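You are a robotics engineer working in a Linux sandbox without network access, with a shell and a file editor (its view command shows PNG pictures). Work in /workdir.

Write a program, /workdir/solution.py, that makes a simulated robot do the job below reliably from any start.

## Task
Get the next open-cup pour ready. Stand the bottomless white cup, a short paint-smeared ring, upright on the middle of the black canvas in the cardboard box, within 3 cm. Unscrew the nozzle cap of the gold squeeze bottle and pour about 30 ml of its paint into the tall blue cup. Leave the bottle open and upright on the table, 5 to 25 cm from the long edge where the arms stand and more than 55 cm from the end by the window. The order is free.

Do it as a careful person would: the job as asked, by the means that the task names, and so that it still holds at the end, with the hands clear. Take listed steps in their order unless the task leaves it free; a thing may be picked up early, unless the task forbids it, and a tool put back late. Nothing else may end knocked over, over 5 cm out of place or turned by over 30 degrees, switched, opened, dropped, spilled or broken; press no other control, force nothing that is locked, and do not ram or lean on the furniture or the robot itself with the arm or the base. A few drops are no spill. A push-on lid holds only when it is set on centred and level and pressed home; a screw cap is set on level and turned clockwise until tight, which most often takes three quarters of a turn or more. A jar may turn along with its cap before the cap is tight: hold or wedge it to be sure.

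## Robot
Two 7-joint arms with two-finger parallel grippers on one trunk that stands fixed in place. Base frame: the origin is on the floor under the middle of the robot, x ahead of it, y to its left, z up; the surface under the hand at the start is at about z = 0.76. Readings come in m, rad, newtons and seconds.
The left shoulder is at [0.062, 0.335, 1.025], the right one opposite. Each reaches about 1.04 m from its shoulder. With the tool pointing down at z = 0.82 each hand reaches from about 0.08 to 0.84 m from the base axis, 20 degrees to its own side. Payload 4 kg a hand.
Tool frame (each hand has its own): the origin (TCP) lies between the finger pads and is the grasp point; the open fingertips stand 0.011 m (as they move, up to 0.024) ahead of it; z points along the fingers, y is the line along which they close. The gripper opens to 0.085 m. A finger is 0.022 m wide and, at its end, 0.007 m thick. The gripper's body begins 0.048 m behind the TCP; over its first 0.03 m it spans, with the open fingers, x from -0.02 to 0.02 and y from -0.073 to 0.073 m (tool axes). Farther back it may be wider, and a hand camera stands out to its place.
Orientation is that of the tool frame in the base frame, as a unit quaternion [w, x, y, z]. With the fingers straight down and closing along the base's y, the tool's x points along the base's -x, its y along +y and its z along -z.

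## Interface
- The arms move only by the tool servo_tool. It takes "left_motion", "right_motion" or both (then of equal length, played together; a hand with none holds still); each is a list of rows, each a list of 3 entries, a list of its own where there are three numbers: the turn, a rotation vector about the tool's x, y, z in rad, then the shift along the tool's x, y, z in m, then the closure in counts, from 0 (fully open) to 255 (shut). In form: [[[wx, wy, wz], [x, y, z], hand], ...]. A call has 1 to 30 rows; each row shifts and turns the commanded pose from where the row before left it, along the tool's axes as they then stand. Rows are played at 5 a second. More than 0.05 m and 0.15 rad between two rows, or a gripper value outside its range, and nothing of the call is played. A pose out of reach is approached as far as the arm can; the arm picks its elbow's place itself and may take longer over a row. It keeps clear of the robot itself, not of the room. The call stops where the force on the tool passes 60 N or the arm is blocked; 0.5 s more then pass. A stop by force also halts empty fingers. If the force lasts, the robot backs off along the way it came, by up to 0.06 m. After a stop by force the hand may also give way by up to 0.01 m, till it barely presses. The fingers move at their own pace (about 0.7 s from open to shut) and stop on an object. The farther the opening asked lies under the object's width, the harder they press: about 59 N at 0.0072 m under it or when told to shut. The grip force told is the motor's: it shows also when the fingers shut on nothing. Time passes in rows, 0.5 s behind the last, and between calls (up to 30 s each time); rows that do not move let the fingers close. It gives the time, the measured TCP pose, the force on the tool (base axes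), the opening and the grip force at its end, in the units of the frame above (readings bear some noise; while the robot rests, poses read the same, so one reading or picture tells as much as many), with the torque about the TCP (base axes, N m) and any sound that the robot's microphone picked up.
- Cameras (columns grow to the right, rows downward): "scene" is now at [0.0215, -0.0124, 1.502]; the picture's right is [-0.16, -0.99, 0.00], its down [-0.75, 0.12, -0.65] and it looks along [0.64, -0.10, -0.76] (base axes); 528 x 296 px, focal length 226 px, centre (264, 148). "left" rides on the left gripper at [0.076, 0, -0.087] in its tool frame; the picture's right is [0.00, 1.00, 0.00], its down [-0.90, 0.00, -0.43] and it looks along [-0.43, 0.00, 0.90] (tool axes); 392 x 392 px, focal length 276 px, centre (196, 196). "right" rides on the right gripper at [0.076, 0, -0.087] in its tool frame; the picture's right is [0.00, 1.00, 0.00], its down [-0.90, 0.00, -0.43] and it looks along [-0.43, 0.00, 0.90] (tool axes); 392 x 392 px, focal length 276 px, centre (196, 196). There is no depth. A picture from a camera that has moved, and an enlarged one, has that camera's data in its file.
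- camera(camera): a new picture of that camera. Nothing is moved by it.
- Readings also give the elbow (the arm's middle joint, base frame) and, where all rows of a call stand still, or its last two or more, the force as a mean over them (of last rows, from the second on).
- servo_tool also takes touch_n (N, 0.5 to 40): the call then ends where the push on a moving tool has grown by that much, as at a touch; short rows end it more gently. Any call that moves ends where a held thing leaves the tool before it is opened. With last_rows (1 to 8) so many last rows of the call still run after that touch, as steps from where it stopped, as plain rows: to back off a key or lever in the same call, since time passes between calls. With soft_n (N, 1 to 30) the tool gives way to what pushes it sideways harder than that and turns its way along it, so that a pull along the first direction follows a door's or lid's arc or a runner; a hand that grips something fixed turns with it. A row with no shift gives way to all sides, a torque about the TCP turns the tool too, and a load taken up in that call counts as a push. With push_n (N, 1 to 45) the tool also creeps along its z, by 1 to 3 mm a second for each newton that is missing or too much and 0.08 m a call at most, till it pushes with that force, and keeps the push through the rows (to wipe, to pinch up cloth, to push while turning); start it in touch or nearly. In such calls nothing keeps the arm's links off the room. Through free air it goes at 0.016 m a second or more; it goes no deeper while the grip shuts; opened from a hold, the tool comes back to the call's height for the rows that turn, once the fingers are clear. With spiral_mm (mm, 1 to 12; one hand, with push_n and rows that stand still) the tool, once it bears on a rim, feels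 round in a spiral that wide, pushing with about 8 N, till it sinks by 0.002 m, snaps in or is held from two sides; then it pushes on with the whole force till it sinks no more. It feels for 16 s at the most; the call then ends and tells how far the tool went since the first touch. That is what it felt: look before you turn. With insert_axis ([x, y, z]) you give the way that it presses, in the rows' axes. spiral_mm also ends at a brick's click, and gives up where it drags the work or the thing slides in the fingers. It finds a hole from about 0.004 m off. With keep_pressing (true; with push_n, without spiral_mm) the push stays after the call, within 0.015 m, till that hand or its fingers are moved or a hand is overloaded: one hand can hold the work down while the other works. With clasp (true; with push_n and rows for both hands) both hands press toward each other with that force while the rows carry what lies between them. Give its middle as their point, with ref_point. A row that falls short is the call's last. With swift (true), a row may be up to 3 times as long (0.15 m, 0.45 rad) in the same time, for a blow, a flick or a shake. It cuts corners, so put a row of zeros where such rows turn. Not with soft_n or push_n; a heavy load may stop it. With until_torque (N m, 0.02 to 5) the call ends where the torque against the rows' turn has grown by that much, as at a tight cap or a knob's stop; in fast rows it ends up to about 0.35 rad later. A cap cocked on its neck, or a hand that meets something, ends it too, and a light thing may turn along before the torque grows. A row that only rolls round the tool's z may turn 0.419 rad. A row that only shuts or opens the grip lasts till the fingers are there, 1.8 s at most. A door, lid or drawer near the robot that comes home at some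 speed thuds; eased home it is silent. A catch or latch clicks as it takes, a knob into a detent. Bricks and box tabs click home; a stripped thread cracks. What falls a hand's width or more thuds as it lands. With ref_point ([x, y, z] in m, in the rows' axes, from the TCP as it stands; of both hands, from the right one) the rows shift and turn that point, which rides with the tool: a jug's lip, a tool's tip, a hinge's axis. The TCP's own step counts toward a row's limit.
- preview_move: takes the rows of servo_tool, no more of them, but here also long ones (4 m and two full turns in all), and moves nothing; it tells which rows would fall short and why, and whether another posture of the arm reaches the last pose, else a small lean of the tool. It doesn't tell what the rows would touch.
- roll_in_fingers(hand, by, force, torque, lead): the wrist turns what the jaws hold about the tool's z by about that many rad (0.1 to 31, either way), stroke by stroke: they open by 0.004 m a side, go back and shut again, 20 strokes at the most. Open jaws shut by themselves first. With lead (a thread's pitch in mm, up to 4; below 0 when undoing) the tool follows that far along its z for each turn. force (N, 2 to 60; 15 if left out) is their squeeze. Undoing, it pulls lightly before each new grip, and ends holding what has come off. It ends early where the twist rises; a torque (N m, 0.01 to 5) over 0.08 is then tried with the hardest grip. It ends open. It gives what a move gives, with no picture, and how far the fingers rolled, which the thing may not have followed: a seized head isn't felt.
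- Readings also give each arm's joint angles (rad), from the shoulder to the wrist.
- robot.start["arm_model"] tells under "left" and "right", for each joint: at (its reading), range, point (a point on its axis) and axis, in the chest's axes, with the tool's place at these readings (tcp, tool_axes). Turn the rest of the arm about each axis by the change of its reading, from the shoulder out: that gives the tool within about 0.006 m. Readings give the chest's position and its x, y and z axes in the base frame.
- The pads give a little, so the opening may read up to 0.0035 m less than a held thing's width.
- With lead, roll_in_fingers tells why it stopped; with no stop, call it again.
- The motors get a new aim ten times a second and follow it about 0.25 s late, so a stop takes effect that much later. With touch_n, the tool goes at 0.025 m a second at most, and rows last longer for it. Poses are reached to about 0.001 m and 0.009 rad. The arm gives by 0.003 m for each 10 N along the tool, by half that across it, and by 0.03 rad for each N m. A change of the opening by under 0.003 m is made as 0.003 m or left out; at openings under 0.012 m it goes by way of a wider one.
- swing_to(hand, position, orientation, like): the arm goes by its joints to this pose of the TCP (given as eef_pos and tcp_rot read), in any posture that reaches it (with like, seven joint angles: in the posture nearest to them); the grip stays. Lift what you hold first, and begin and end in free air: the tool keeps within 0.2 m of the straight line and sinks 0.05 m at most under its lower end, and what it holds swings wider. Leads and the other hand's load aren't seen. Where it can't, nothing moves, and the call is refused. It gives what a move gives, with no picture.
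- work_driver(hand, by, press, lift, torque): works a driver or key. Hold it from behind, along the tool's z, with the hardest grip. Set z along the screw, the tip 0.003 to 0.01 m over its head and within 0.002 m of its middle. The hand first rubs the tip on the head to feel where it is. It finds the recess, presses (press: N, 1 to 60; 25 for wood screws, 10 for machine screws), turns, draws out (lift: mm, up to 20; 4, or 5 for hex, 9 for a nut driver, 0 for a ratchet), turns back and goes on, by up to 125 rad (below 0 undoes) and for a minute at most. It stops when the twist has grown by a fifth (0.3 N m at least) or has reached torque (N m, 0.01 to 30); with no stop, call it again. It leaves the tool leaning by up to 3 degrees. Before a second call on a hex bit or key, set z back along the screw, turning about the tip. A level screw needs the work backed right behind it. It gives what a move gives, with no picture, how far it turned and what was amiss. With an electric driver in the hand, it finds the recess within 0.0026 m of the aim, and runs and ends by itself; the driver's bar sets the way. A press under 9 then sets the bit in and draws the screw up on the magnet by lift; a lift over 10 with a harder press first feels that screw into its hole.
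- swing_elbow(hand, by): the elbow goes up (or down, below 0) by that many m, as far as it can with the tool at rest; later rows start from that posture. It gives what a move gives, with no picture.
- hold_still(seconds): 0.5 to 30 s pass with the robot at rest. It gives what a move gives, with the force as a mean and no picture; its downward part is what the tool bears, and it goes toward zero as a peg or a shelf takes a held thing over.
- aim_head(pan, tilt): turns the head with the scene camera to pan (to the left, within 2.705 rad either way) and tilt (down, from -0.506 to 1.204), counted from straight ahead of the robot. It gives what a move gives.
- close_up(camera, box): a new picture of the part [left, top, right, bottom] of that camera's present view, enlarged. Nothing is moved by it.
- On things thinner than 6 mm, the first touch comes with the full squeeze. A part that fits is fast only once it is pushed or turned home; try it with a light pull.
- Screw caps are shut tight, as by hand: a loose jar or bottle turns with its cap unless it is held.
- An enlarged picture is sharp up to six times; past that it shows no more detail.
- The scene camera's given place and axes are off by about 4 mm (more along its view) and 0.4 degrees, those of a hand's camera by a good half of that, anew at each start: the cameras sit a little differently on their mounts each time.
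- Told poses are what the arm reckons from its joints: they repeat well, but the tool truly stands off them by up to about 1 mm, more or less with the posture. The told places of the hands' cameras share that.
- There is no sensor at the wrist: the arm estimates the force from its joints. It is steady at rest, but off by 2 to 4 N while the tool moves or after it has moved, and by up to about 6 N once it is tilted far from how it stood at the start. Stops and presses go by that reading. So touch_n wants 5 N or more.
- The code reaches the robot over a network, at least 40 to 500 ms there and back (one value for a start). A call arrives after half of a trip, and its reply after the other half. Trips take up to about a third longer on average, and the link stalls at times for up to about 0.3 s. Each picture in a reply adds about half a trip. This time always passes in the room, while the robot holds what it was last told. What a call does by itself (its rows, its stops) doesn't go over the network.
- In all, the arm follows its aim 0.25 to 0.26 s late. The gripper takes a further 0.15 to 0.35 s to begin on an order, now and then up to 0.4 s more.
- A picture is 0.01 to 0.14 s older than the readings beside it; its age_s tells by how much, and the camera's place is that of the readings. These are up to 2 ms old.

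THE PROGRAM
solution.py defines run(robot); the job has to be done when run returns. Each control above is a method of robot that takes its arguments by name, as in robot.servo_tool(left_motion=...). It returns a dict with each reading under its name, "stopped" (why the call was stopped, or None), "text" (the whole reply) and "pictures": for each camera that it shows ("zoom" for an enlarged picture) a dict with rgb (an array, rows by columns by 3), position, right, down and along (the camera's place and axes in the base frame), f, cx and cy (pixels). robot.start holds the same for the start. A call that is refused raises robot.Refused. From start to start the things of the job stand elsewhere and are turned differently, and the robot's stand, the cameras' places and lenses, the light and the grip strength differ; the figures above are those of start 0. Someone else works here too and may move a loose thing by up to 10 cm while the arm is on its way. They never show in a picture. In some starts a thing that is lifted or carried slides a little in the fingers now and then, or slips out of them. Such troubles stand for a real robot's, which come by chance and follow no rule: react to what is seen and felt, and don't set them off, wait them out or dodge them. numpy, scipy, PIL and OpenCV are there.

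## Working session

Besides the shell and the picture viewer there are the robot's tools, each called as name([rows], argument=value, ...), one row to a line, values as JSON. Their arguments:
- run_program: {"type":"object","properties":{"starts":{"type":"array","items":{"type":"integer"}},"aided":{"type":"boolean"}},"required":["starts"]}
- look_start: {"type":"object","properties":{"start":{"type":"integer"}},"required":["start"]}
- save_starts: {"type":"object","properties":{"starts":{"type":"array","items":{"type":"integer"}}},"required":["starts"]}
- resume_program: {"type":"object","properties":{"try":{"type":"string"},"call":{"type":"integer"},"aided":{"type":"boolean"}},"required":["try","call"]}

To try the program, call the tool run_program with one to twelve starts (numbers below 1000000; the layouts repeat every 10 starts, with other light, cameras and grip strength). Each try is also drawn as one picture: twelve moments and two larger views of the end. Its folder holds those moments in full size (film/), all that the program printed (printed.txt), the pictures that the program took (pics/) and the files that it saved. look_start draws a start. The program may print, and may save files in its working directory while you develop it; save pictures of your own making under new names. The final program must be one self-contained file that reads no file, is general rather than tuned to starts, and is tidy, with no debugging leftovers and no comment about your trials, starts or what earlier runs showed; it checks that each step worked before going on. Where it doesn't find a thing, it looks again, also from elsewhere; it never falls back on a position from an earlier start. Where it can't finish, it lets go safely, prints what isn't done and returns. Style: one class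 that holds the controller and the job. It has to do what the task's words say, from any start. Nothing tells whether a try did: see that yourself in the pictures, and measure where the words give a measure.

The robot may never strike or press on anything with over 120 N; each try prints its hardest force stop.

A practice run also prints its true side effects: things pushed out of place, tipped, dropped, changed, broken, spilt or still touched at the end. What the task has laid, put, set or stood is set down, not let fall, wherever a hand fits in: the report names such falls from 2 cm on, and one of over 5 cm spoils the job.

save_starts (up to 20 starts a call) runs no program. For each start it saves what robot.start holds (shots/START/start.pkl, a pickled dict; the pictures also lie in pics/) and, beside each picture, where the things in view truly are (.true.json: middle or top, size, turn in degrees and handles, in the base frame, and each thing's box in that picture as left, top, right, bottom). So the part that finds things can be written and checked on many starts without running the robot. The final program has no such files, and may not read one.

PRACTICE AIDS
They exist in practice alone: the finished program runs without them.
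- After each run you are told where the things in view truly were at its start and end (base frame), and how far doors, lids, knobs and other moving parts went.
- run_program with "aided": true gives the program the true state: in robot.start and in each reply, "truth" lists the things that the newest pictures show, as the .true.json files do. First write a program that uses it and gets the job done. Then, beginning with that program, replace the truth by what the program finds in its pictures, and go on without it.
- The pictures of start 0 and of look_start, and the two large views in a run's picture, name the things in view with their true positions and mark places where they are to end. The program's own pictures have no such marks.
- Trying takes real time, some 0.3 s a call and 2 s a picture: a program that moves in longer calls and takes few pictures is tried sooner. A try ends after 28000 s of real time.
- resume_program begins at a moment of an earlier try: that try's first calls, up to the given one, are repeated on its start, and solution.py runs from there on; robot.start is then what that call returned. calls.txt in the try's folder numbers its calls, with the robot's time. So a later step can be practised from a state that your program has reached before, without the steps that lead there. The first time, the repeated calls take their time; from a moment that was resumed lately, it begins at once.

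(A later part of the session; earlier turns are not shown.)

View /tmp/m.png

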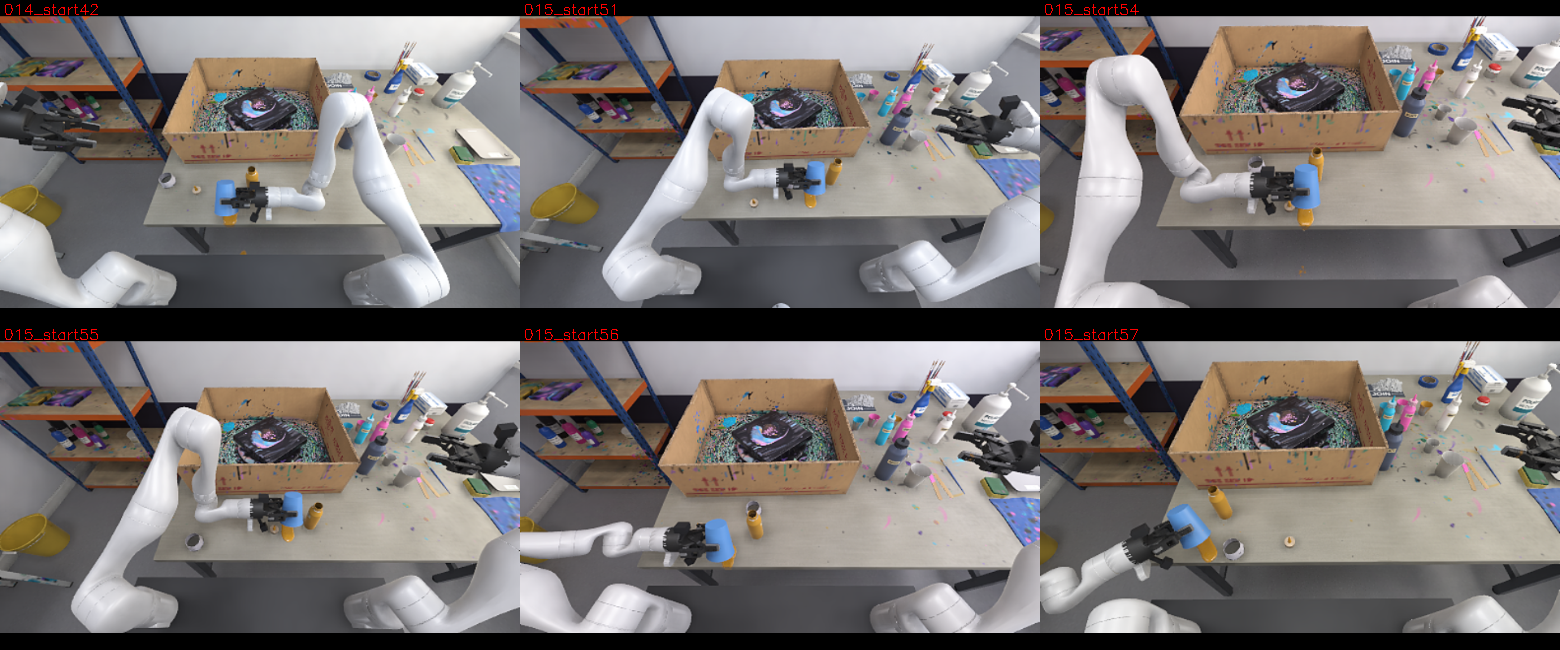

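```bash
cd /workdir/dev; wc -l main.py wrap.py; cat main.py | sed -n 1,420p
```

```text
 1068 main.py
  105 wrap.py
 1173 total
"""Prepares an open-cup pour: ring on the canvas, 30 ml of gold paint in the blue cup."""
import math
from contextlib import suppress

import cv2
import numpy as np
from scipy.ndimage import gaussian_filter1d, map_coordinates, maximum_filter, median_filter
from scipy.optimize import least_squares
from scipy.spatial.transform import Rotation

UP = np.array([0.0, 0.0, 1.0])

# The things, in m. A profile lists (height, radius) from the foot up.
TABLE, SLAB = 0.76, 0.03
CANVAS_TOP, CANVAS_SIDE, CANVAS_DEPTH = 0.849, 0.296, 0.044
BOX_TOP, BOX_LEAN = 1.0, 0.11
RING = ((0.0, 0.0329), (0.039, 0.0288))
CUP = ((0.0, 0.0305), (0.11, 0.0446))
CUP_INSIDE = ((0.001, 0.0295), (0.11, 0.0435))
BOTTLE = ((0.002, 0.0255), (0.114, 0.026), (0.135, 0.017))
BULK = {"ring": (0.034, 0.04), "cup": (0.045, 0.11), "bottle": (0.027, 0.192), "cap": (0.019, 0.047)}
RING_WIDTH, BOTTLE_WIDTH, CAP_WIDTH = 0.061, 0.0515, 0.037
CAP_FOOT, MOUTH, NECK = 0.145, 0.158, 0.0155

# Height of the TCP over a thing's foot when it is gripped; the ring's axis lies ahead of the TCP.
RING_GRIP, BOTTLE_GRIP, CAP_GRIP = 0.0265, 0.075, 0.0235
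RING_AHEAD = 0.005

# The pour: amounts in ml, tilts in degrees. A puddle lists (share of the cup's floor, amount).
DOSE = 30.0
PUDDLE = ((0.0, 0.0), (0.7, 8.0), (0.85, 11.5), (1.0, 16.0))
MENISCUS = 0.001
DRY_TILT, FULL_TILT = 50, 120

# The robot.
SIDE = {"left": 1, "right": -1}
SHOULDER = {"left": np.array([0.06, 0.332, 1.025]), "right": np.array([0.06, -0.332, 1.025])}
UPPER_ARM, FOREARM, HAND = 0.421, 0.314, 0.309
JOINT_LIMITS = np.array([3.05, 2.2, 3.05, 2.53, 3.05, 2.04, 3.05])
CAMERA = np.array([0.076, 0.0, -0.087])
OPEN, AROUND_BOTTLE, AROUND_CAP = 0.0852, 0.075, 0.06
ALOFT = 1.12
POSTS = (((0.0, 0.0), 0.06, 1.6), ((0.06, 0.33), 0.055, 1.08), ((0.06, -0.33), 0.055, 1.08))


class PourSetup:
    """The controller and the job. A pose is (position, axes); a failed step raises RuntimeError."""

    def __init__(self, robot):
        self.robot = robot
        self.state = robot.start
        self.closure = {"left": 0, "right": 0}
        self.held = {"left": None, "right": None}
        self.parked = {"left": False, "right": False}
        self.places = {}
        self.views, self.head_error = {}, np.zeros(3)
        self.edge = self.edge_slope = self.edge_span = self.wall = self.canvas = self.pitch = None
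        self.ring_in_box = False
        self.slide, self.mouth, self.capped = 0.0, np.array([MOUTH - BOTTLE_GRIP, 0, 0]), True
        self.empty = None
        self.poured = 0.0

    # ---------------------------------------------------------------- moving

    def call(self, control, **arguments):
        try:
            reply = getattr(self.robot, control)(**arguments)
        except self.robot.Refused as refusal:
            raise RuntimeError(f"{control} was refused: {refusal}") from refusal
        if reply.get("left_eef_pos") is not None:
            self.state = reply
        return reply

    def pose(self, hand):
        w, x, y, z = self.state[hand + "_tcp_rot"]
        return np.array(self.state[hand + "_eef_pos"]), Rotation.from_quat([x, y, z, w]).as_matrix()

    @staticmethod
    def axes(heading, pitch=0.0, roll=0.0):
        """Tool axes for fingers that point along a heading and pitch down, camera on top (degrees)."""
        level = np.array([[0, 0, 1], [0, -1, 0], [1, 0, 0]])
        return (Rotation.from_euler("ZY", [heading, pitch], degrees=True).as_matrix() @ level
                @ Rotation.from_euler("z", roll, degrees=True).as_matrix())

    @staticmethod
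    def between(start, end, step, turn):
        """Evenly spaced poses that lead from one pose to another."""
        twist = Rotation.from_matrix(start[1].T @ end[1]).as_rotvec()
        count = max(1, math.ceil(np.linalg.norm(end[0] - start[0]) / step), math.ceil(np.linalg.norm(twist) / turn))
        return [(start[0] + (end[0] - start[0]) * k / count,
                 start[1] @ Rotation.from_rotvec(twist * k / count).as_matrix()) for k in range(1, count + 1)]

    def filled(self, poses):
        """The poses of a way, with more between those that lie far apart."""
        return poses[:1] + [pose for pair in zip(poses, poses[1:]) for pose in self.between(*pair, 0.08, 0.5)]

    def play(self, hand, poses, step=0.035, turn=0.12, **options):
        """Moves through the poses; returns why the move was stopped, or None."""
        rows, now = [], self.pose(hand)
        for goal in poses:
            for position, axes in self.between(now, goal, step, turn):
                twist = Rotation.from_matrix(now[1].T @ axes).as_rotvec()
                rows.append([twist.tolist(), (now[1].T @ (position - now[0])).tolist(), self.closure[hand]])
                now = position, axes
        self.parked[hand] = False
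        for first in range(0, len(rows), 30):
            stopped = self.call("servo_tool", **{hand + "_motion": rows[first:first + 30]}, **options)["stopped"]
            if stopped:
                return stopped
        return None

    def move(self, hand, *poses, step=0.035, turn=0.12):
        """Moves through the poses and checks that the hand has arrived with what it holds."""
        stopped = self.play(hand, poses, step, turn)
        self.check_hold(hand)
        if self.miss(hand, poses[-1]) > 0.005 and not stopped:
            self.raise_elbow(hand, 0.0)
            stopped = self.play(hand, poses[-1:], step, turn)
        if self.miss(hand, poses[-1]) > 0.008:
            raise RuntimeError(f"the {hand} hand did not get where it should ({stopped or 'it fell short'})")

    def miss(self, hand, goal):
        position, axes = self.pose(hand)
        return max(np.linalg.norm(position - goal[0]), 0.15 * Rotation.from_matrix(axes.T @ goal[1]).magnitude())

    def raised(self, hand, height):
        position, axes = self.pose(hand)
        return np.r_[position[:2], max(height, position[2])], axes

    def swing(self, hand, goal, joints=None, halvings=2):
        """Goes to a pose by the joints, into the posture with the elbow up; in two halves if no way is found."""
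        if joints is None:
            joints = np.clip(self.posture(hand, goal)[0], -JOINT_LIMITS, JOINT_LIMITS)
        x, y, z, w = Rotation.from_matrix(goal[1]).as_quat().tolist()
        self.parked[hand] = False
        with suppress(RuntimeError):
            self.call("swing_to", hand=hand, position=goal[0].tolist(), orientation=[w, x, y, z], like=joints.tolist())
        self.check_hold(hand)
        if self.miss(hand, goal) > 0.01:
            if not halvings:
                raise RuntimeError(f"the {hand} arm did not finish its swing")
            midway = (joints + self.state[hand + "_joint angles"]) / 2
            position, axes = self.pose_at(hand, midway)
            self.swing(hand, (self.lifted(position[:2], max(position[2], ALOFT)), axes), midway, halvings - 1)
            self.swing(hand, goal, joints, halvings - 1)

    def raise_elbow(self, hand, slack=0.03):
        sag = self.posture(hand, self.pose(hand))[1][2] - self.state[hand + "_elbow"][2]
        if sag > slack + 0.005:
            self.call("swing_elbow", hand=hand, by=float(sag))

    def grip(self, hand, opening):
        """Drives the fingers to an opening and returns the one at which they come to rest."""
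        self.closure[hand] = int(np.clip(round((OPEN - opening) / OPEN * 255), 0, 255))
        reached = math.inf
        for _ in range(4):
            self.call("servo_tool", **{hand + "_motion": [[[0, 0, 0], [0, 0, 0], self.closure[hand]]]})
            before, reached = reached, self.state[hand + "_opening"]
            if abs(reached - before) < 0.001 or (abs(reached - opening) < 0.001 and self.state[hand + "_grip_force"] < 0.6):
                break
        return reached

    def take(self, hand, thing, width, squeeze):
        """Shuts the fingers on a thing of this width and checks that they press on it."""
        wide = self.state[hand + "_opening"]
        opening = self.grip(hand, width - squeeze)
        if not width - squeeze < opening < width + 0.006 or self.state[hand + "_grip_force"] < 2:
            self.grip(hand, wide)
            raise RuntimeError(f"the fingers missed the {thing}")
        self.held[hand] = thing, opening
        self.places.pop(thing, None)

    def check_hold(self, hand):
        if self.held[hand]:
            thing, opening = self.held[hand]
            if self.state[hand + "_opening"] < opening - 0.006 or self.state[hand + "_grip_force"] < 0.6:
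                self.held[hand] = None
                raise RuntimeError(f"the {thing} slipped out of the fingers")

    def set_down(self, hand, goal, slack=0.02):
        """Feels its way down to the pose until what the hand holds stands, which may be `slack` sooner."""
        position, axes = goal
        if self.pose(hand)[0][2] > position[2] + slack + 0.025:
            self.move(hand, (position + (slack + 0.015) * UP, axes), step=0.02)
        before = math.inf
        for _ in range(4):
            self.play(hand, [(position - 0.006 * UP, axes)], step=0.004, touch_n=6)
            self.check_hold(hand)
            height = self.pose(hand)[0][2] - position[2]
            if height < 0.003 or (height < slack and before - height < 0.003):
                return
            before = height
        self.move(hand, self.raised(hand, position[2] + height + 0.02), step=0.01)
        raise RuntimeError(f"the {self.held[hand][0]} did not come to stand")

    def release(self, hand, opening):
        thing, self.held[hand] = self.held[hand][0], None
        self.places[thing] = self.pose(hand)[0][:2]
        self.grip(hand, opening)

    def lift_clear(self, hand):
        """Lifts a hand above everything, drawing it in where the arm is stretched."""
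        high, axes = self.raised(hand, ALOFT)
        wrist = high - HAND * axes[:, 2] - SHOULDER[hand]
        spare = math.sqrt(max(0.69 ** 2 - wrist[2] ** 2, 0.0)) / np.linalg.norm(wrist[:2])
        high[:2] -= wrist[:2] * max(0.0, 1 - spare)
        if self.miss(hand, (high, axes)) > 0.005:
            self.move(hand, (high, axes))

    def park(self, hand):
        """Takes an empty hand to its own side, out of the head camera's way."""
        if self.parked[hand] or self.held[hand]:
            return
        if self.state[hand + "_opening"] < AROUND_CAP - 0.003:
            self.grip(hand, AROUND_BOTTLE)
        self.lift_clear(hand)
        if hand == "left":
            self.swing(hand, (np.array([0.38, 0.46, 1.15]), self.axes(-70, 35)))
        else:
            self.swing(hand, (np.array([0.42, -0.48, 1.15]), self.axes(70)))
        self.parked[hand] = True

    # -------------------------------------------------------------- planning

    @staticmethod
    def posture(hand, pose):
        """Joint angles and elbow for a pose with the elbow up, and how far the wrist is from the shoulder."""
        position, axes = pose
        arm = position - HAND * axes[:, 2] - SHOULDER[hand]
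        reach = np.linalg.norm(arm)
        span = np.clip(reach, 0.15, UPPER_ARM + FOREARM - 1e-4)
        swivel = math.atan2(arm[1], arm[0])
        bend = math.acos((span ** 2 - UPPER_ARM ** 2 - FOREARM ** 2) / (2 * UPPER_ARM * FOREARM))
        lift = math.acos(arm[2] / reach) - math.atan2(FOREARM * math.sin(bend), UPPER_ARM + FOREARM * math.cos(bend))
        wrist = Rotation.from_euler("ZY", [swivel, lift + bend]).as_matrix().T @ axes @ np.diag([-1, -1, 1])
        flex = math.acos(np.clip(wrist[2, 2], -1, 1))
        rolls = np.array([math.atan2(wrist[1, 2], wrist[0, 2]), math.atan2(wrist[2, 1], -wrist[2, 0])])
        if hand == "right" or (axes[2, 2] > -0.95 and abs(rolls[1]) > math.pi / 2):
            flex, rolls = -flex, rolls - np.copysign(math.pi, rolls)
        joints = np.array([-SIDE[hand] * swivel, lift, 0, bend, SIDE[hand] * rolls[0], flex, SIDE[hand] * rolls[1]])
        elbow = SHOULDER[hand] + Rotation.from_euler("ZY", [swivel, lift]).apply(UPPER_ARM * UP)
        return joints, elbow, reach

    def pose_at(self, hand, joints):
        """The pose that joint angles give."""
        model = self.robot.start["arm_model"][hand]
        position, axes = np.array(model["tcp"]), np.array(model["tool_axes"]).T
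        for angle, at, point, axis in list(zip(joints, model["at"], model["point"], model["axis"]))[::-1]:
            turn = Rotation.from_rotvec((angle - at) * np.array(axis)).as_matrix()
            position, axes = point + turn @ (position - point), turn @ axes
        return position + self.state["chest position"], axes

    def body(self, hand, pose, opening=OPEN):
        """Spheres (x, y, z, radius) that cover the hand, the forearm and, at its width, the bottle."""
        half = opening / 2
        parts = [(0, 0, -0.085, 0.04), (0, 0, -0.13, 0.04), (0, 0, -0.19, 0.046), (0, 0, -0.25, 0.047),
                 (*CAMERA, 0.022)]
        for sign in (1, -1):
            parts += [(0, sign * (half + 0.004), 0.006, 0.013), (0, sign * (half + 0.011), -0.022, 0.014),
                      (0, sign * (half + 0.014), -0.055, 0.02), (0.065, sign * 0.025, -0.155, 0.028)]
        if opening == BOTTLE_WIDTH:
            parts += [(-0.058, 0, 0, 0.03), (-0.02, 0, 0, 0.027), (0.03, 0, 0, 0.027), (0.07, 0, 0, 0.02)]
        parts = np.array(parts, float)
        parts[:, :3] = pose[0] + parts[:, :3] @ pose[1].T
        forearm = np.linspace(pose[0] - HAND * pose[1][:, 2], self.posture(hand, pose)[1], 5)
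        return np.vstack([parts, np.column_stack([forearm, np.full(5, 0.05)])])

    def depth(self, points):
        """Distance from the table's front edge."""
        points = np.asarray(points)
        return (points[..., 0] - self.edge - self.edge_slope * points[..., 1]) / math.hypot(1, self.edge_slope)

    def on_table(self, depth, y):
        return np.stack(np.broadcast_arrays(self.edge + self.edge_slope * y + depth, y), -1)

    def room(self, hand, poses, opening=OPEN, skip=(), other=None):
        """The least margin, in m, that the poses leave to obstacles and to the arm's limits."""
        margin = 1.0
        for pose in poses:
            joints, _, reach = self.posture(hand, pose)
            slack = JOINT_LIMITS - np.abs(joints)
            slack[5] += 0.25  # the elbow swings out to spare the wrist
            margin = min(margin, 0.25 * slack.min(), 1.5 * (0.728 - reach))
            if margin < 0:
                return margin
        spheres = np.vstack([self.body(hand, pose, opening) for pose in poses])
        centres, radii = spheres[:, :3], spheres[:, 3]
        posts = [(xy, BULK[name][0], TABLE + BULK[name][1]) for name, xy in self.places.items() if name not in skip]
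        gaps = [(np.linalg.norm(centres[:, :2] - xy, axis=1) - radius, top) for xy, radius, top in [*posts, *POSTS]]
        wall = self.wall - BOX_LEAN * (centres[:, 2].clip(TABLE, BOX_TOP) - TABLE)
        for aside, top in gaps + [(wall - self.depth(centres), BOX_TOP)]:
            margin = min(margin, (np.hypot(aside.clip(0), (centres[:, 2] - top).clip(0)) - radii).min())
        if other is not None:
            apart = np.linalg.norm(centres[:, None] - other[:, :3], axis=2) - radii[:, None] - other[:, 3]
            margin = min(margin, apart.min())
        return margin

    @staticmethod
    def ranked(options, enough=0.04):
        """The choices of (margin, cost, choice) that have room, best first: margin counts up to a comfortable one."""
        options = [option for option in options if option[0] > 0.003]
        return [option[2] for option in sorted(options, key=lambda option: option[1] - min(option[0], enough))]

    def choose(self, options, what, enough=0.04):
        for choice in self.ranked(options, enough):
            return choice
        raise RuntimeError(f"there is no room to {what}")

    # ---------------------------------------------------------------- seeing

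    def picture(self, control, camera, **arguments):
        picture = self.call(control, camera=camera, **arguments)["pictures"]["zoom" if arguments else camera]
        return {**picture, "position": picture["position"] - self.head_error * (camera == "scene")}

    def look(self, camera):
        self.views[camera] = self.picture("camera", camera)
        return self.views[camera]

    def zoom(self, camera, points):
        """A new, enlarged picture of the part of a camera's last view that holds the points."""
        size = np.array(self.views[camera]["rgb"].shape[1::-1])
        pixels = self.project(self.views[camera], points)
        low, high = pixels.min(0), pixels.max(0)
        extent = size * np.clip(((high - low) / size).max(), 1 / 6, 1)
        corner = np.clip((low + high - extent) / 2, 0, size - extent)
        return self.picture("close_up", camera, box=[int(value) for value in (*corner, *(corner + extent))])

    def trim_head(self, error):
        """Takes out the error by which the head camera misplaced a thing that a hand has then found."""
        if np.linalg.norm(error) < 0.025:
            self.head_error[:2] += error
            self.edge -= error[0]
            self.places["cup"] = self.places["cup"] - error

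    @staticmethod
    def project(picture, points):
        rays = np.asarray(points) - picture["position"]
        scale = picture["f"] / np.maximum(rays @ picture["along"], 0.01)
        return np.stack([picture["cx"] + scale * (rays @ picture["right"]),
                         picture["cy"] + scale * (rays @ picture["down"])], -1)

    @staticmethod
    def sample(image, pixels):
        return map_coordinates(image, [pixels[..., 1] - 0.5, pixels[..., 0] - 0.5], order=1, cval=np.nan)

    @staticmethod
    def blueness(picture):
        rgb = cv2.GaussianBlur(picture["rgb"].astype(np.float32), (0, 0), 0.7)
        return (rgb[..., 2] - rgb[..., 0]) / (rgb[..., 2] + rgb[..., 0] + 30)

    @staticmethod
    def brightness(picture, channel):
        return np.log(cv2.GaussianBlur(picture["rgb"][..., channel].astype(np.float32), (0, 0), 0.7) + 20)

    @staticmethod
    def lifted(xy, z):
        xy = np.asarray(xy, float)
        return np.concatenate([xy, np.full(xy.shape[:-1] + (1,), z)], -1)

    def circle(self, xy, z, radius, count=48):
        angles = np.linspace(0, 2 * np.pi, count, endpoint=False)
        return self.lifted(np.asarray(xy)[:2] + radius * np.column_stack([np.cos(angles), np.sin(angles)]), z)

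    def solid(self, xy, profile, foot=TABLE):
        return np.vstack([self.circle(xy, foot + height, radius) for height, radius in profile])

    def outline(self, picture, points):
        pixels = self.project(picture, points)
        return pixels[cv2.convexHull(pixels.astype(np.float32), returnPoints=False)[:, 0]]

    @staticmethod
    def outside(polygons, pixels):
        """How far pixels lie outside the overlap of convex polygons, and the outward normals there."""
        corners = np.vstack(polygons)
        sides = np.vstack([np.roll(polygon, -1, 0) - polygon for polygon in polygons])
        normals = sides[:, ::-1] * [1, -1] / (np.linalg.norm(sides, axis=1, keepdims=True) + 1e-9)
        distances = pixels @ normals.T - (corners * normals).sum(1)
        return distances.max(1), normals[distances.argmax(1)]

    def border(self, polygons, count=80):
        """Points along the border of the overlap of convex polygons, with their outward normals."""
        points = []
        for polygon in polygons:
            loop = np.vstack([polygon, polygon[:1]])
            run = np.r_[0, np.cumsum(np.linalg.norm(np.diff(loop, axis=0), axis=1))]
            stations = (np.arange(count) + 0.5) * run[-1] / count
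            points.append(np.column_stack([np.interp(stations, run, loop[:, k]) for k in (0, 1)]))
        points = np.vstack(points)
        distances, normals = self.outside(polygons, points)
        return points[distances < 0.05], normals[distances < 0.05]

    def fit(self, image, model, guess, reach, contrast, hidden=None):
        """Fits a model's outline to where the image falls off outward, searching `reach` pixels to each side.

        Returns the model's values and the share of the visible outline that lies on such an edge.
        """
        values, share = np.array(guess, float), 0.0
        for span in np.maximum(3.0, reach / np.array([1, 2, 3])):
            points, normals = self.border(model(values))
            run = np.linspace(-span, span, 4 * int(span) + 1)
            profiles = self.sample(image, points[:, None] + run[:, None] * normals[:, None])
            seen = ~np.isnan(profiles).any(1)
            if hidden is not None:
                seen &= ~hidden(points)
            if seen.sum() < max(12, 0.35 * len(points)):
                return values, 0.0
            falls = -6.3 * gaussian_filter1d(profiles[seen], 2.5, axis=1, order=1, mode="nearest")
            edges = (points[seen] + run[falls.argmax(1), None] * normals[seen])[falls.max(1) > contrast]
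            if len(edges) < 10:
                return values, 0.0
            result = least_squares(lambda v: self.outside(model(v), edges)[0], values, loss="cauchy",
                                   f_scale=max(0.7, span / 8), x_scale=0.001, max_nfev=15)
            values, share = result.x, np.sum(np.abs(result.fun) < max(1.0, reach / 8)) / seen.sum()
        return values, share

    def ring_likeness(self, picture, places, foot):
        """For each place, how much it looks like the ring there: white walls all round a shaded floor."""
        toward = picture["position"][:2] - places
        bearings = np.arctan2(toward[:, 1], toward[:, 0])[:, None] + np.linspace(-0.85, 0.85, 9)
        outward = np.stack([np.cos(bearings), np.sin(bearings)], -1)
```

```bash
cd /workdir/dev; cat main.py | sed -n 420,760p
```

```text
        outward = np.stack([np.cos(bearings), np.sin(bearings)], -1)

        def shades(image, heights, radii):
            points = [self.lifted(places[:, None] + radius * outward, foot + height) for height, radius in zip(heights, radii)]
            return self.sample(image, self.project(picture, np.array(points)))

        (_, wide), (top, narrow) = RING
        light, contrasts = self.brightness(picture, 2), []
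        for heights, radii in (((top - 0.003, top), (narrow, narrow - 0.004)), ((0.007, 0), (-wide, 0.002 - wide)),
                               ((0.015, top), (wide - 0.002, narrow - 0.008)), ((0.018, 0), (0.002 - wide, 0.005 - wide))):
            wall, floor = shades(light, heights, radii)
            contrasts.append(((wall - floor) / 0.25).clip(-1, 1).mean(1) + 0.05 * (wall - floor).mean(1).clip(0, 1))
        tint = np.abs(shades(self.blueness(picture), (0.02, 0.02), (wide, -wide))).mean((0, 2))
        return np.nan_to_num((np.min(contrasts, 0) + np.mean(contrasts, 0)) / 2 - 2 * tint, nan=-1)

    def spot_ring(self, picture, grid, foot):
        places = grid.reshape(-1, 2)
        places = self.near(places[self.ring_likeness(picture, places, foot).argmax()], 0.008, 0.0005).reshape(-1, 2)
        likeness = self.ring_likeness(picture, places, foot)
        xy = np.average(places, 0, np.exp(likeness / 0.04))
        coarse = np.linalg.norm(self.lifted(xy, foot) - picture["position"]) / picture["f"] > 0.002
        self.last_share = [round(float(likeness.max()), 2)]  # DEV
        return xy if likeness.max() > (0.52 if coarse else 0.65) else None

    def spot(self, picture, thing, grid, foot=TABLE):
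        """Where on the grid of places the ring, the cup or the bottle stands in the picture, or None."""
        def model(xy):
            return [self.outline(picture, self.solid(xy, profile))]

        if thing == "ring":
            return self.spot_ring(picture, grid, foot)
        profile, colour = (CUP, 0.15) if thing == "cup" else (BOTTLE, -0.5)
        image = np.sign(colour) * self.blueness(picture)
        surface = [(height, 0.92 * np.interp(height, *zip(*profile))) for height in (0.003, 0.04, 0.075, 0.11)]
        tints = self.sample(image, self.project(picture, self.lifted(grid, 0)[:, :, None] + self.solid((0, 0), surface)[::5]))
        score = np.nan_to_num(tints / abs(colour), nan=0.4).clip(0, 1).mean(-1)
        peaks = np.argwhere((score == maximum_filter(score, 9)) & (score > 0.45))
        fits = [(None, 0.5)]
        for row, column in sorted(peaks, key=lambda peak: -score[tuple(peak)])[:4]:
            distance = np.linalg.norm(self.lifted(grid[row, column], TABLE + 0.03) - picture["position"])
            fits.append(self.fit(image, model, grid[row, column], 0.012 * picture["f"] / distance, 0.06))
        self.last_share = [round(float(f[1]), 2) for f in fits[1:]]  # DEV
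        return max(fits, key=lambda found: found[1])[0]

    @staticmethod
    def near(xy, reach=0.13, step=0.005):
        steps = np.arange(-reach, reach + step / 2, step)
        return np.asarray(xy)[:2] + np.stack(np.meshgrid(steps, steps), -1)

    def strip(self):
        """Places on the free strip of table in front of the box."""
        return self.on_table(np.arange(0.01, self.wall + 0.02, 0.005)[:, None],
                             np.arange(-0.75, self.edge_span[1] + 0.03, 0.005)[None])

    def find_table(self, picture):
        """Finds the table's front edge, how far it runs, and the foot of the box's front wall."""
        def along(image, x, z):
            return self.sample(image, self.project(picture, self.lifted(np.stack(np.broadcast_arrays(x, ys), -1), z)))

        warm = -self.blueness(picture)
        wood = self.brightness(picture, 1) + 3 * warm
        xs, ys = np.arange(0.1, 0.5, 0.003)[:, None], np.arange(-1.4, 0.8, 0.01)
        lines = []
        for slope in np.arange(-0.12, 0.121, 0.01):
            floor, rim, inner = (along(wood, xs + slope * ys + offset, TABLE - SLAB) for offset in (-0.008, 0.008, 0.1))
            steps = np.where(np.abs(inner - rim) < 0.25, np.nan_to_num(rim - floor).clip(0, 0.8), 0)
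            row = steps.sum(1).argmax()
            lines.append((steps[row].sum(), xs[row, 0], slope, ys[median_filter(steps[row], 9) > 0.15]))
        _, edge, slope, seen = max(lines, key=lambda line: line[0])
        depths = np.arange(0.1, 0.6, 0.003)
        tints = along(warm, edge + slope * ys + depths[:, None], TABLE)
        cardboard = (tints > np.nanmedian(tints[0]) + 0.08).sum(1) > 35
        if len(seen) < 50 or not cardboard.any():
            return False
        self.edge, self.edge_slope, self.edge_span = edge, slope, (seen.min(), seen.max())
        self.wall = depths[cardboard.argmax()]
        return True

    def survey(self, thing):
        """Finds a thing on the table with the head camera, or else from where the hands wait."""
        for camera, pan in (("scene", 0.0), ("scene", 0.4), ("scene", -0.4), ("left", 0.0), ("right", 0.0)):
            self.aim_head(pan)
            xy = self.spot(self.look(camera), thing, self.strip())
            if xy is not None:
                closer = self.zoom(camera, self.solid(xy, ((0, 0.09), (BULK[thing][1], 0.09))))
                xy = self.spot(closer, thing, self.near(xy, 0.03))
            if xy is not None:
                self.places[thing] = xy
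                return xy
        raise RuntimeError(f"the {thing} was not found")

    def aim_head(self, pan, tilt=0.92):
        if np.abs(np.array(self.state["head pan, tilt"]) - [pan, tilt]).max() > 0.03:
            self.call("aim_head", pan=pan, tilt=tilt)

    def glance(self, *things):
        """Updates the places of things that the head camera sees; returns how far any has moved."""
        view, moved = self.look("scene"), 0.0
        for thing in things:
            xy = self.spot(view, thing, self.near(self.places[thing]) if thing in self.places else self.strip())
            if xy is not None:
                moved = max(moved, np.linalg.norm(xy - self.places.get(thing, xy)))
                self.places[thing] = xy
        return moved

    def find_canvas(self, picture, guess, reach):
        """The middle of the dark square that stands out most within reach of the guess, or None."""
        image, yaws = self.brightness(picture, 1), np.arange(0.0, 90.0, 6.0)
        dark, plain = np.nanpercentile(self.sample(image, self.project(picture, self.lifted(self.near(guess, 0.25), CANVAS_TOP))), (8, 55))
        image = ((image - dark) / max(plain - dark, 0.1)).clip(0, 1)
        for span, step, band in ((reach, 0.012, 0.016), (0.056, 0.004, 0.007), (0.006, 0.0015, 0.004)):
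            grid, found = self.near(guess, span, step).reshape(-1, 2), []
            for yaw in yaws:
                contrasts, weights = [], []
                for side in range(4):
                    _, along, out = self.axes(yaw + 90 * side).T
                    facing = out[:2] @ (picture["position"][:2] - guess) > CANVAS_SIDE / 2
                    border = (self.lifted(grid, CANVAS_TOP - CANVAS_DEPTH * facing)[:, None]
                              + CANVAS_SIDE * (out / 2 + np.linspace(-0.47, 0.47, 24)[:, None] * along))
                    outer, inner = (self.sample(image, self.project(picture, border + way * band * out)) for way in (1, -1))
                    contrasts.append(np.nan_to_num(outer - inner).mean(1))
                    weights.append(0.3 if facing else 1.0)  # a side that faces the camera ends in shadow
                contrast = np.average(contrasts, 0, weights)
                found.append((contrast.max(), yaw, grid[contrast.argmax()]))
            contrast, yaw, guess = max(found, key=lambda square: square[0])
            yaws = yaw + np.linspace(-1.5, 1.5, 9) * (yaws[1] - yaws[0])
        self.last_share = contrast, yaw  # DEV
        return guess if contrast > 0.2 else None

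    def check_seat(self):
        """Sees how far the bottle has slid in the right hand, where its mouth is and whether the cap is on."""
        def shade(x, y, z):
            points = np.stack(np.broadcast_arrays(x - BOTTLE_GRIP - slide, y + aside, z + ahead), -1)
            return np.nan_to_num(self.sample(gold, self.project(picture, position + points @ axes.T)), nan=0.3)

        picture = self.look("right")
        position, axes = self.pose("right")
        gold, across, fits = -self.blueness(picture), np.linspace(-0.01, 0.01, 5), []
        slide, aside, ahead = (grid.reshape(-1, 1) for grid in np.meshgrid(
            np.arange(-0.012, 0.046, 0.001), np.arange(-0.004, 0.0041, 0.001), np.arange(-0.015, 0.0151, 0.0015)))
        for top in (BOTTLE[2][0], MOUTH):  # where the gold ends with the cap on, and with it off
            heights = np.linspace(0.1, top, 16)
            radii = np.interp(heights, *zip(*BOTTLE, (CAP_FOOT, NECK)))
            turned = radii / (ahead - CAMERA[2])  # seen from close by, the outline lies before the axis
            y, z = radii * np.sqrt(1 - turned ** 2), -radii * turned
            falls = [shade(heights, side * (y - 0.001), z) - shade(heights, side * (y + 0.001), z) for side in (1, -1)]
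            falls.append(shade(top - 0.003, across, -0.012) - shade(top + 0.005, across, 0.012))
            above = np.median(shade(top + 0.014, 1.2 * across, 0), 1)
            score = np.hstack(falls).clip(-0.25, 0.25).mean(1) - 0.5 * (above - 0.3).clip(0)
            fits.append((score.max(), top < MOUTH, slide[score.argmax(), 0], ahead[score.argmax(), 0]))
        self.last_share = (*max(fits), min(fits)[0])  # DEV
        score, self.capped, self.slide, ahead = max(fits)
        if score < 0.08:
            raise RuntimeError("the bottle is not seen between the fingers")
        self.mouth = np.array([MOUTH - BOTTLE_GRIP - self.slide, 0, ahead])

    def track(self, hand, thing, settle=True):
        """Finds a thing again with a hand's camera, until it is seen at rest; fails if it is gone or far off."""
        known = self.places[thing]
        for _ in range(6):
            before = self.places[thing]
            xy = self.spot(self.look(hand), thing, self.near(before, 0.13 if thing == "cup" else 0.04))
            if xy is None:
                break
            self.places[thing] = xy
            if np.linalg.norm(xy - known) > 0.03:
                break
            if not settle or np.linalg.norm(xy - before) < 0.0035:
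                return xy
            self.call("hold_still", seconds=0.5)
        raise RuntimeError(f"the {thing} is no longer where it was")

    def look_into_cup(self, expected):
        """From an enlarged picture: the height of the disc at the cup's bottom, and the blueness of its floor's parts."""
        def rim(values):
            return [self.outline(picture, self.circle(values[:2], TABLE + CUP[1][0], values[2], 96))]

        def disc(values):
            return [self.outline(picture, self.circle(xy + values[2] * picture["right"][:2], values[0], values[1], 96))]

        def hidden(pixels):
            return self.outside(rim([*xy, CUP[1][1] - 0.004]), pixels)[0] > 0

        picture = self.zoom("left", self.solid(expected, ((0, 0.035), (0.11, 0.052))))
        image = self.blueness(picture)
        (*xy, radius), share = self.fit(image, rim, (*expected, CUP[1][1]), 14, 0.05)
        if share < 0.5 or np.linalg.norm(xy - expected) > 0.005:
            raise RuntimeError("the cup is no longer where it was")
        self.last_share = np.round(1000 * (xy - expected), 2), round(1000 * radius, 2), round(float(share), 2)  # DEV
        fits = [self.fit(-image, disc, (TABLE + height, np.interp(height, *zip(*CUP_INSIDE)), 0), 12, 0.04, hidden)
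                for height in (0.002, 0.012)]
        values, share = max(fits, key=lambda found: found[1])
        self.last_share += np.round(1000 * values, 2), round(float(share), 2)  # DEV
        if self.empty is None:
            self.floor = values[0]
        floor = self.near(xy, CUP_INSIDE[0][1], 0.002).reshape(-1, 2)
        floor = floor[np.linalg.norm(floor - xy, axis=1) < CUP_INSIDE[0][1] - 0.002]
        floor = self.project(picture, self.lifted(floor, self.floor))
        rays = np.linalg.norm(picture["position"][:2] - xy) + values[1], picture["position"][2] - values[0]
        slant, taper = rays[0] / rays[1], np.polyfit(*zip(*CUP_INSIDE), 1)[0]
        level = (slant * values[0] + values[1]) / (slant + taper)  # where the disc's far edge meets the wall
        return level if share > 0.3 else None, self.sample(image, floor[~hidden(floor)])

    def gauge(self, xy):
        """How many ml of paint lie in the cup: from the puddle's size at first, and then from its level."""
        level, tints = self.look_into_cup(xy)
        covered = np.mean(tints < self.empty[1] - 0.09)
        puddle = np.interp(covered, *zip(*PUDDLE))
        if covered < 0.9 or level is None:
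            return puddle
        depth = level - self.empty[0]
        radius = np.interp(CUP_INSIDE[0][0] + depth / 2, *zip(*CUP_INSIDE))
        return max(puddle, 1e6 * math.pi * radius ** 2 * (depth - MENISCUS))

    # -------------------------------------------------------------- the ring

    def over_canvas(self, back, height, xy=None):
        """The left hand's pose this far short of the canvas's middle (or of xy), pointing away from its shoulder."""
        away = self.canvas - SHOULDER["left"][:2]
        away /= np.linalg.norm(away)
        axes = self.axes(math.degrees(math.atan2(away[1], away[0])), self.pitch)
        return self.lifted((self.canvas if xy is None else xy) - (back + RING_AHEAD) * away, height), axes

    def survey_canvas(self):
        """Finds the canvas with the head camera, and the steepest pitch of the hand that still reaches it."""
        guess = self.on_table(self.wall + 0.33, 0.0)
        for pan, tilt in ((0.0, 0.92), (0.0, 0.7), (0.25, 0.8)):
            self.aim_head(pan, tilt)
            self.look("scene")
            self.canvas = self.find_canvas(self.zoom("scene", self.circle(guess, CANVAS_TOP, 0.36)), guess, 0.2)
            if self.canvas is not None:
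                for self.pitch in range(42, 25, -1):
                    if self.posture("left", self.over_canvas(-0.005, CANVAS_TOP + RING_GRIP + 0.02))[2] < 0.722:
                        break
                return
        raise RuntimeError("the canvas was not found")

    def refine_canvas(self):
        xy = self.find_canvas(self.look("left"), self.canvas, 0.11)
        if xy is None:
            raise RuntimeError("the canvas is not seen from above")
        self.canvas = xy

    def way_to_ring(self, xy, heading):
        """The left hand's poses down to a ring: aloft, far, close, gripping, and aloft again."""
        axes = self.axes(heading, self.pitch)
        grasp = self.lifted(xy - RING_AHEAD * self.axes(heading)[:2, 2], TABLE + RING_GRIP)
        far, close = grasp - 0.12 * axes[:, 2], grasp - 0.07 * axes[:, 2]
        return [(position, axes) for position in (self.lifted(far[:2], 1.1), far, close, grasp, self.lifted(grasp[:2], ALOFT))]

    def plan_ring(self, xy):
        options = [(self.room("left", self.filled(self.way_to_ring(xy, heading)), skip=["ring"]),
                    abs(heading + 50) * 5e-5, heading) for heading in range(-170, 180, 10)]
        return self.choose(options, "take the ring")

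    def take_ring(self, close, grasp):
        self.move("left", close)
        if self.play("left", [grasp], step=0.01, touch_n=10):
            self.move("left", close)
            raise RuntimeError("the hand met something on its way to the ring")
        self.take("left", "ring", RING_WIDTH, 0.013)

    def pick_ring(self):
        xy = self.survey("ring")
        self.glance("cup", "bottle")
        heading = self.plan_ring(xy)
        aloft, far = self.way_to_ring(xy, heading)[:2]
        self.swing("left", aloft)
        self.grip("left", OPEN)
        self.move("left", far)
        self.move("left", self.way_to_ring(self.track("left", "ring", settle=False), heading)[2])
        _, _, close, grasp, aloft = self.way_to_ring(self.track("left", "ring"), heading)
        self.take_ring(close, grasp)
        self.move("left", self.raised("left", TABLE + 0.09), step=0.012)
        self.move("left", aloft)

    def ring_on_canvas(self):
        xy = self.spot(self.look("left"), "ring", self.near(self.canvas, 0.14), CANVAS_TOP)
        self.ring_in_box = xy is not None
        if xy is None:
            raise RuntimeError("the ring is not seen upright on the canvas")
        return xy

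    def place_ring(self):
        if self.canvas is None:
            self.survey_canvas()
        if not (self.held["left"] or self.ring_in_box):
            self.pick_ring()
        standing = CANVAS_TOP + RING_GRIP
        self.lift_clear("left")
        self.swing("left", self.over_canvas(0.3, ALOFT))
        self.ring_in_box = True
        self.refine_canvas()
        self.move("left", self.over_canvas(0.2, 1.06), self.over_canvas(0.12, 1.0))
        self.raise_elbow("left", 0.01)
        if not self.held["left"]:
            xy = self.ring_on_canvas()
            self.grip("left", OPEN)
            self.take_ring(self.over_canvas(0.05, 0.92, xy), self.over_canvas(0, standing, xy))
            self.move("left", self.over_canvas(0.01, standing + 0.02, xy), step=0.01)
        self.move("left", self.over_canvas(0.02, 0.935), self.over_canvas(0, standing + 0.038), step=0.025)
        self.set_down("left", self.over_canvas(0, standing), 0.032)
        self.release("left", OPEN)
        self.places.pop("ring")
        self.move("left", self.over_canvas(0.05, 0.92), step=0.015)
        self.move("left", self.over_canvas(0.12, 1.0))
        xy = self.ring_on_canvas()
        self.move("left", self.over_canvas(0.2, 1.06), self.over_canvas(0.3, ALOFT))
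        self.refine_canvas()
        if np.linalg.norm(xy - self.canvas) > 0.018:
            raise RuntimeError("the ring stands off the middle of the canvas")

    # ------------------------------------------------------------ the bottle

    def beside(self, xy, heading, back=0.0, lift=0.0):
        """The right hand's pose for a bottle that stands at xy, or this far back and up from it."""
        axes = self.axes(heading)
        return self.lifted(xy, TABLE + BOTTLE_GRIP + lift) - back * axes[:, 2], axes

    def heading(self):
        pointing = self.pose("right")[1][:, 2]
        return math.degrees(math.atan2(pointing[1], pointing[0]))

    def way_to_bottle(self, xy, heading):
        return [self.beside(xy, heading, back, lift) for back, lift in ((0.11, 0.2), (0.11, 0), (0.06, 0), (0, 0))]

    def plan_bottle(self, xy):
        options = [(self.room("right", self.filled(self.way_to_bottle(xy, heading)), AROUND_BOTTLE, skip=["bottle"]),
                    abs(heading - 80) * 1e-4, heading) for heading in range(10, 160, 5)]
        return self.choose(options, "take the bottle")

    def take_bottle(self, heading):
        """Finds the bottle from close by and grips it."""
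        self.move("right", *self.way_to_bottle(self.track("right", "bottle"), heading)[2:], step=0.012)
        self.take("right", "bottle", BOTTLE_WIDTH, 0.009)
        self.check_seat()

    def hold_bottle(self):
        """Has the right hand hold the bottle from the side, in a new grip if it has slid in the old one."""
        if self.held["right"]:
            self.check_seat()
```

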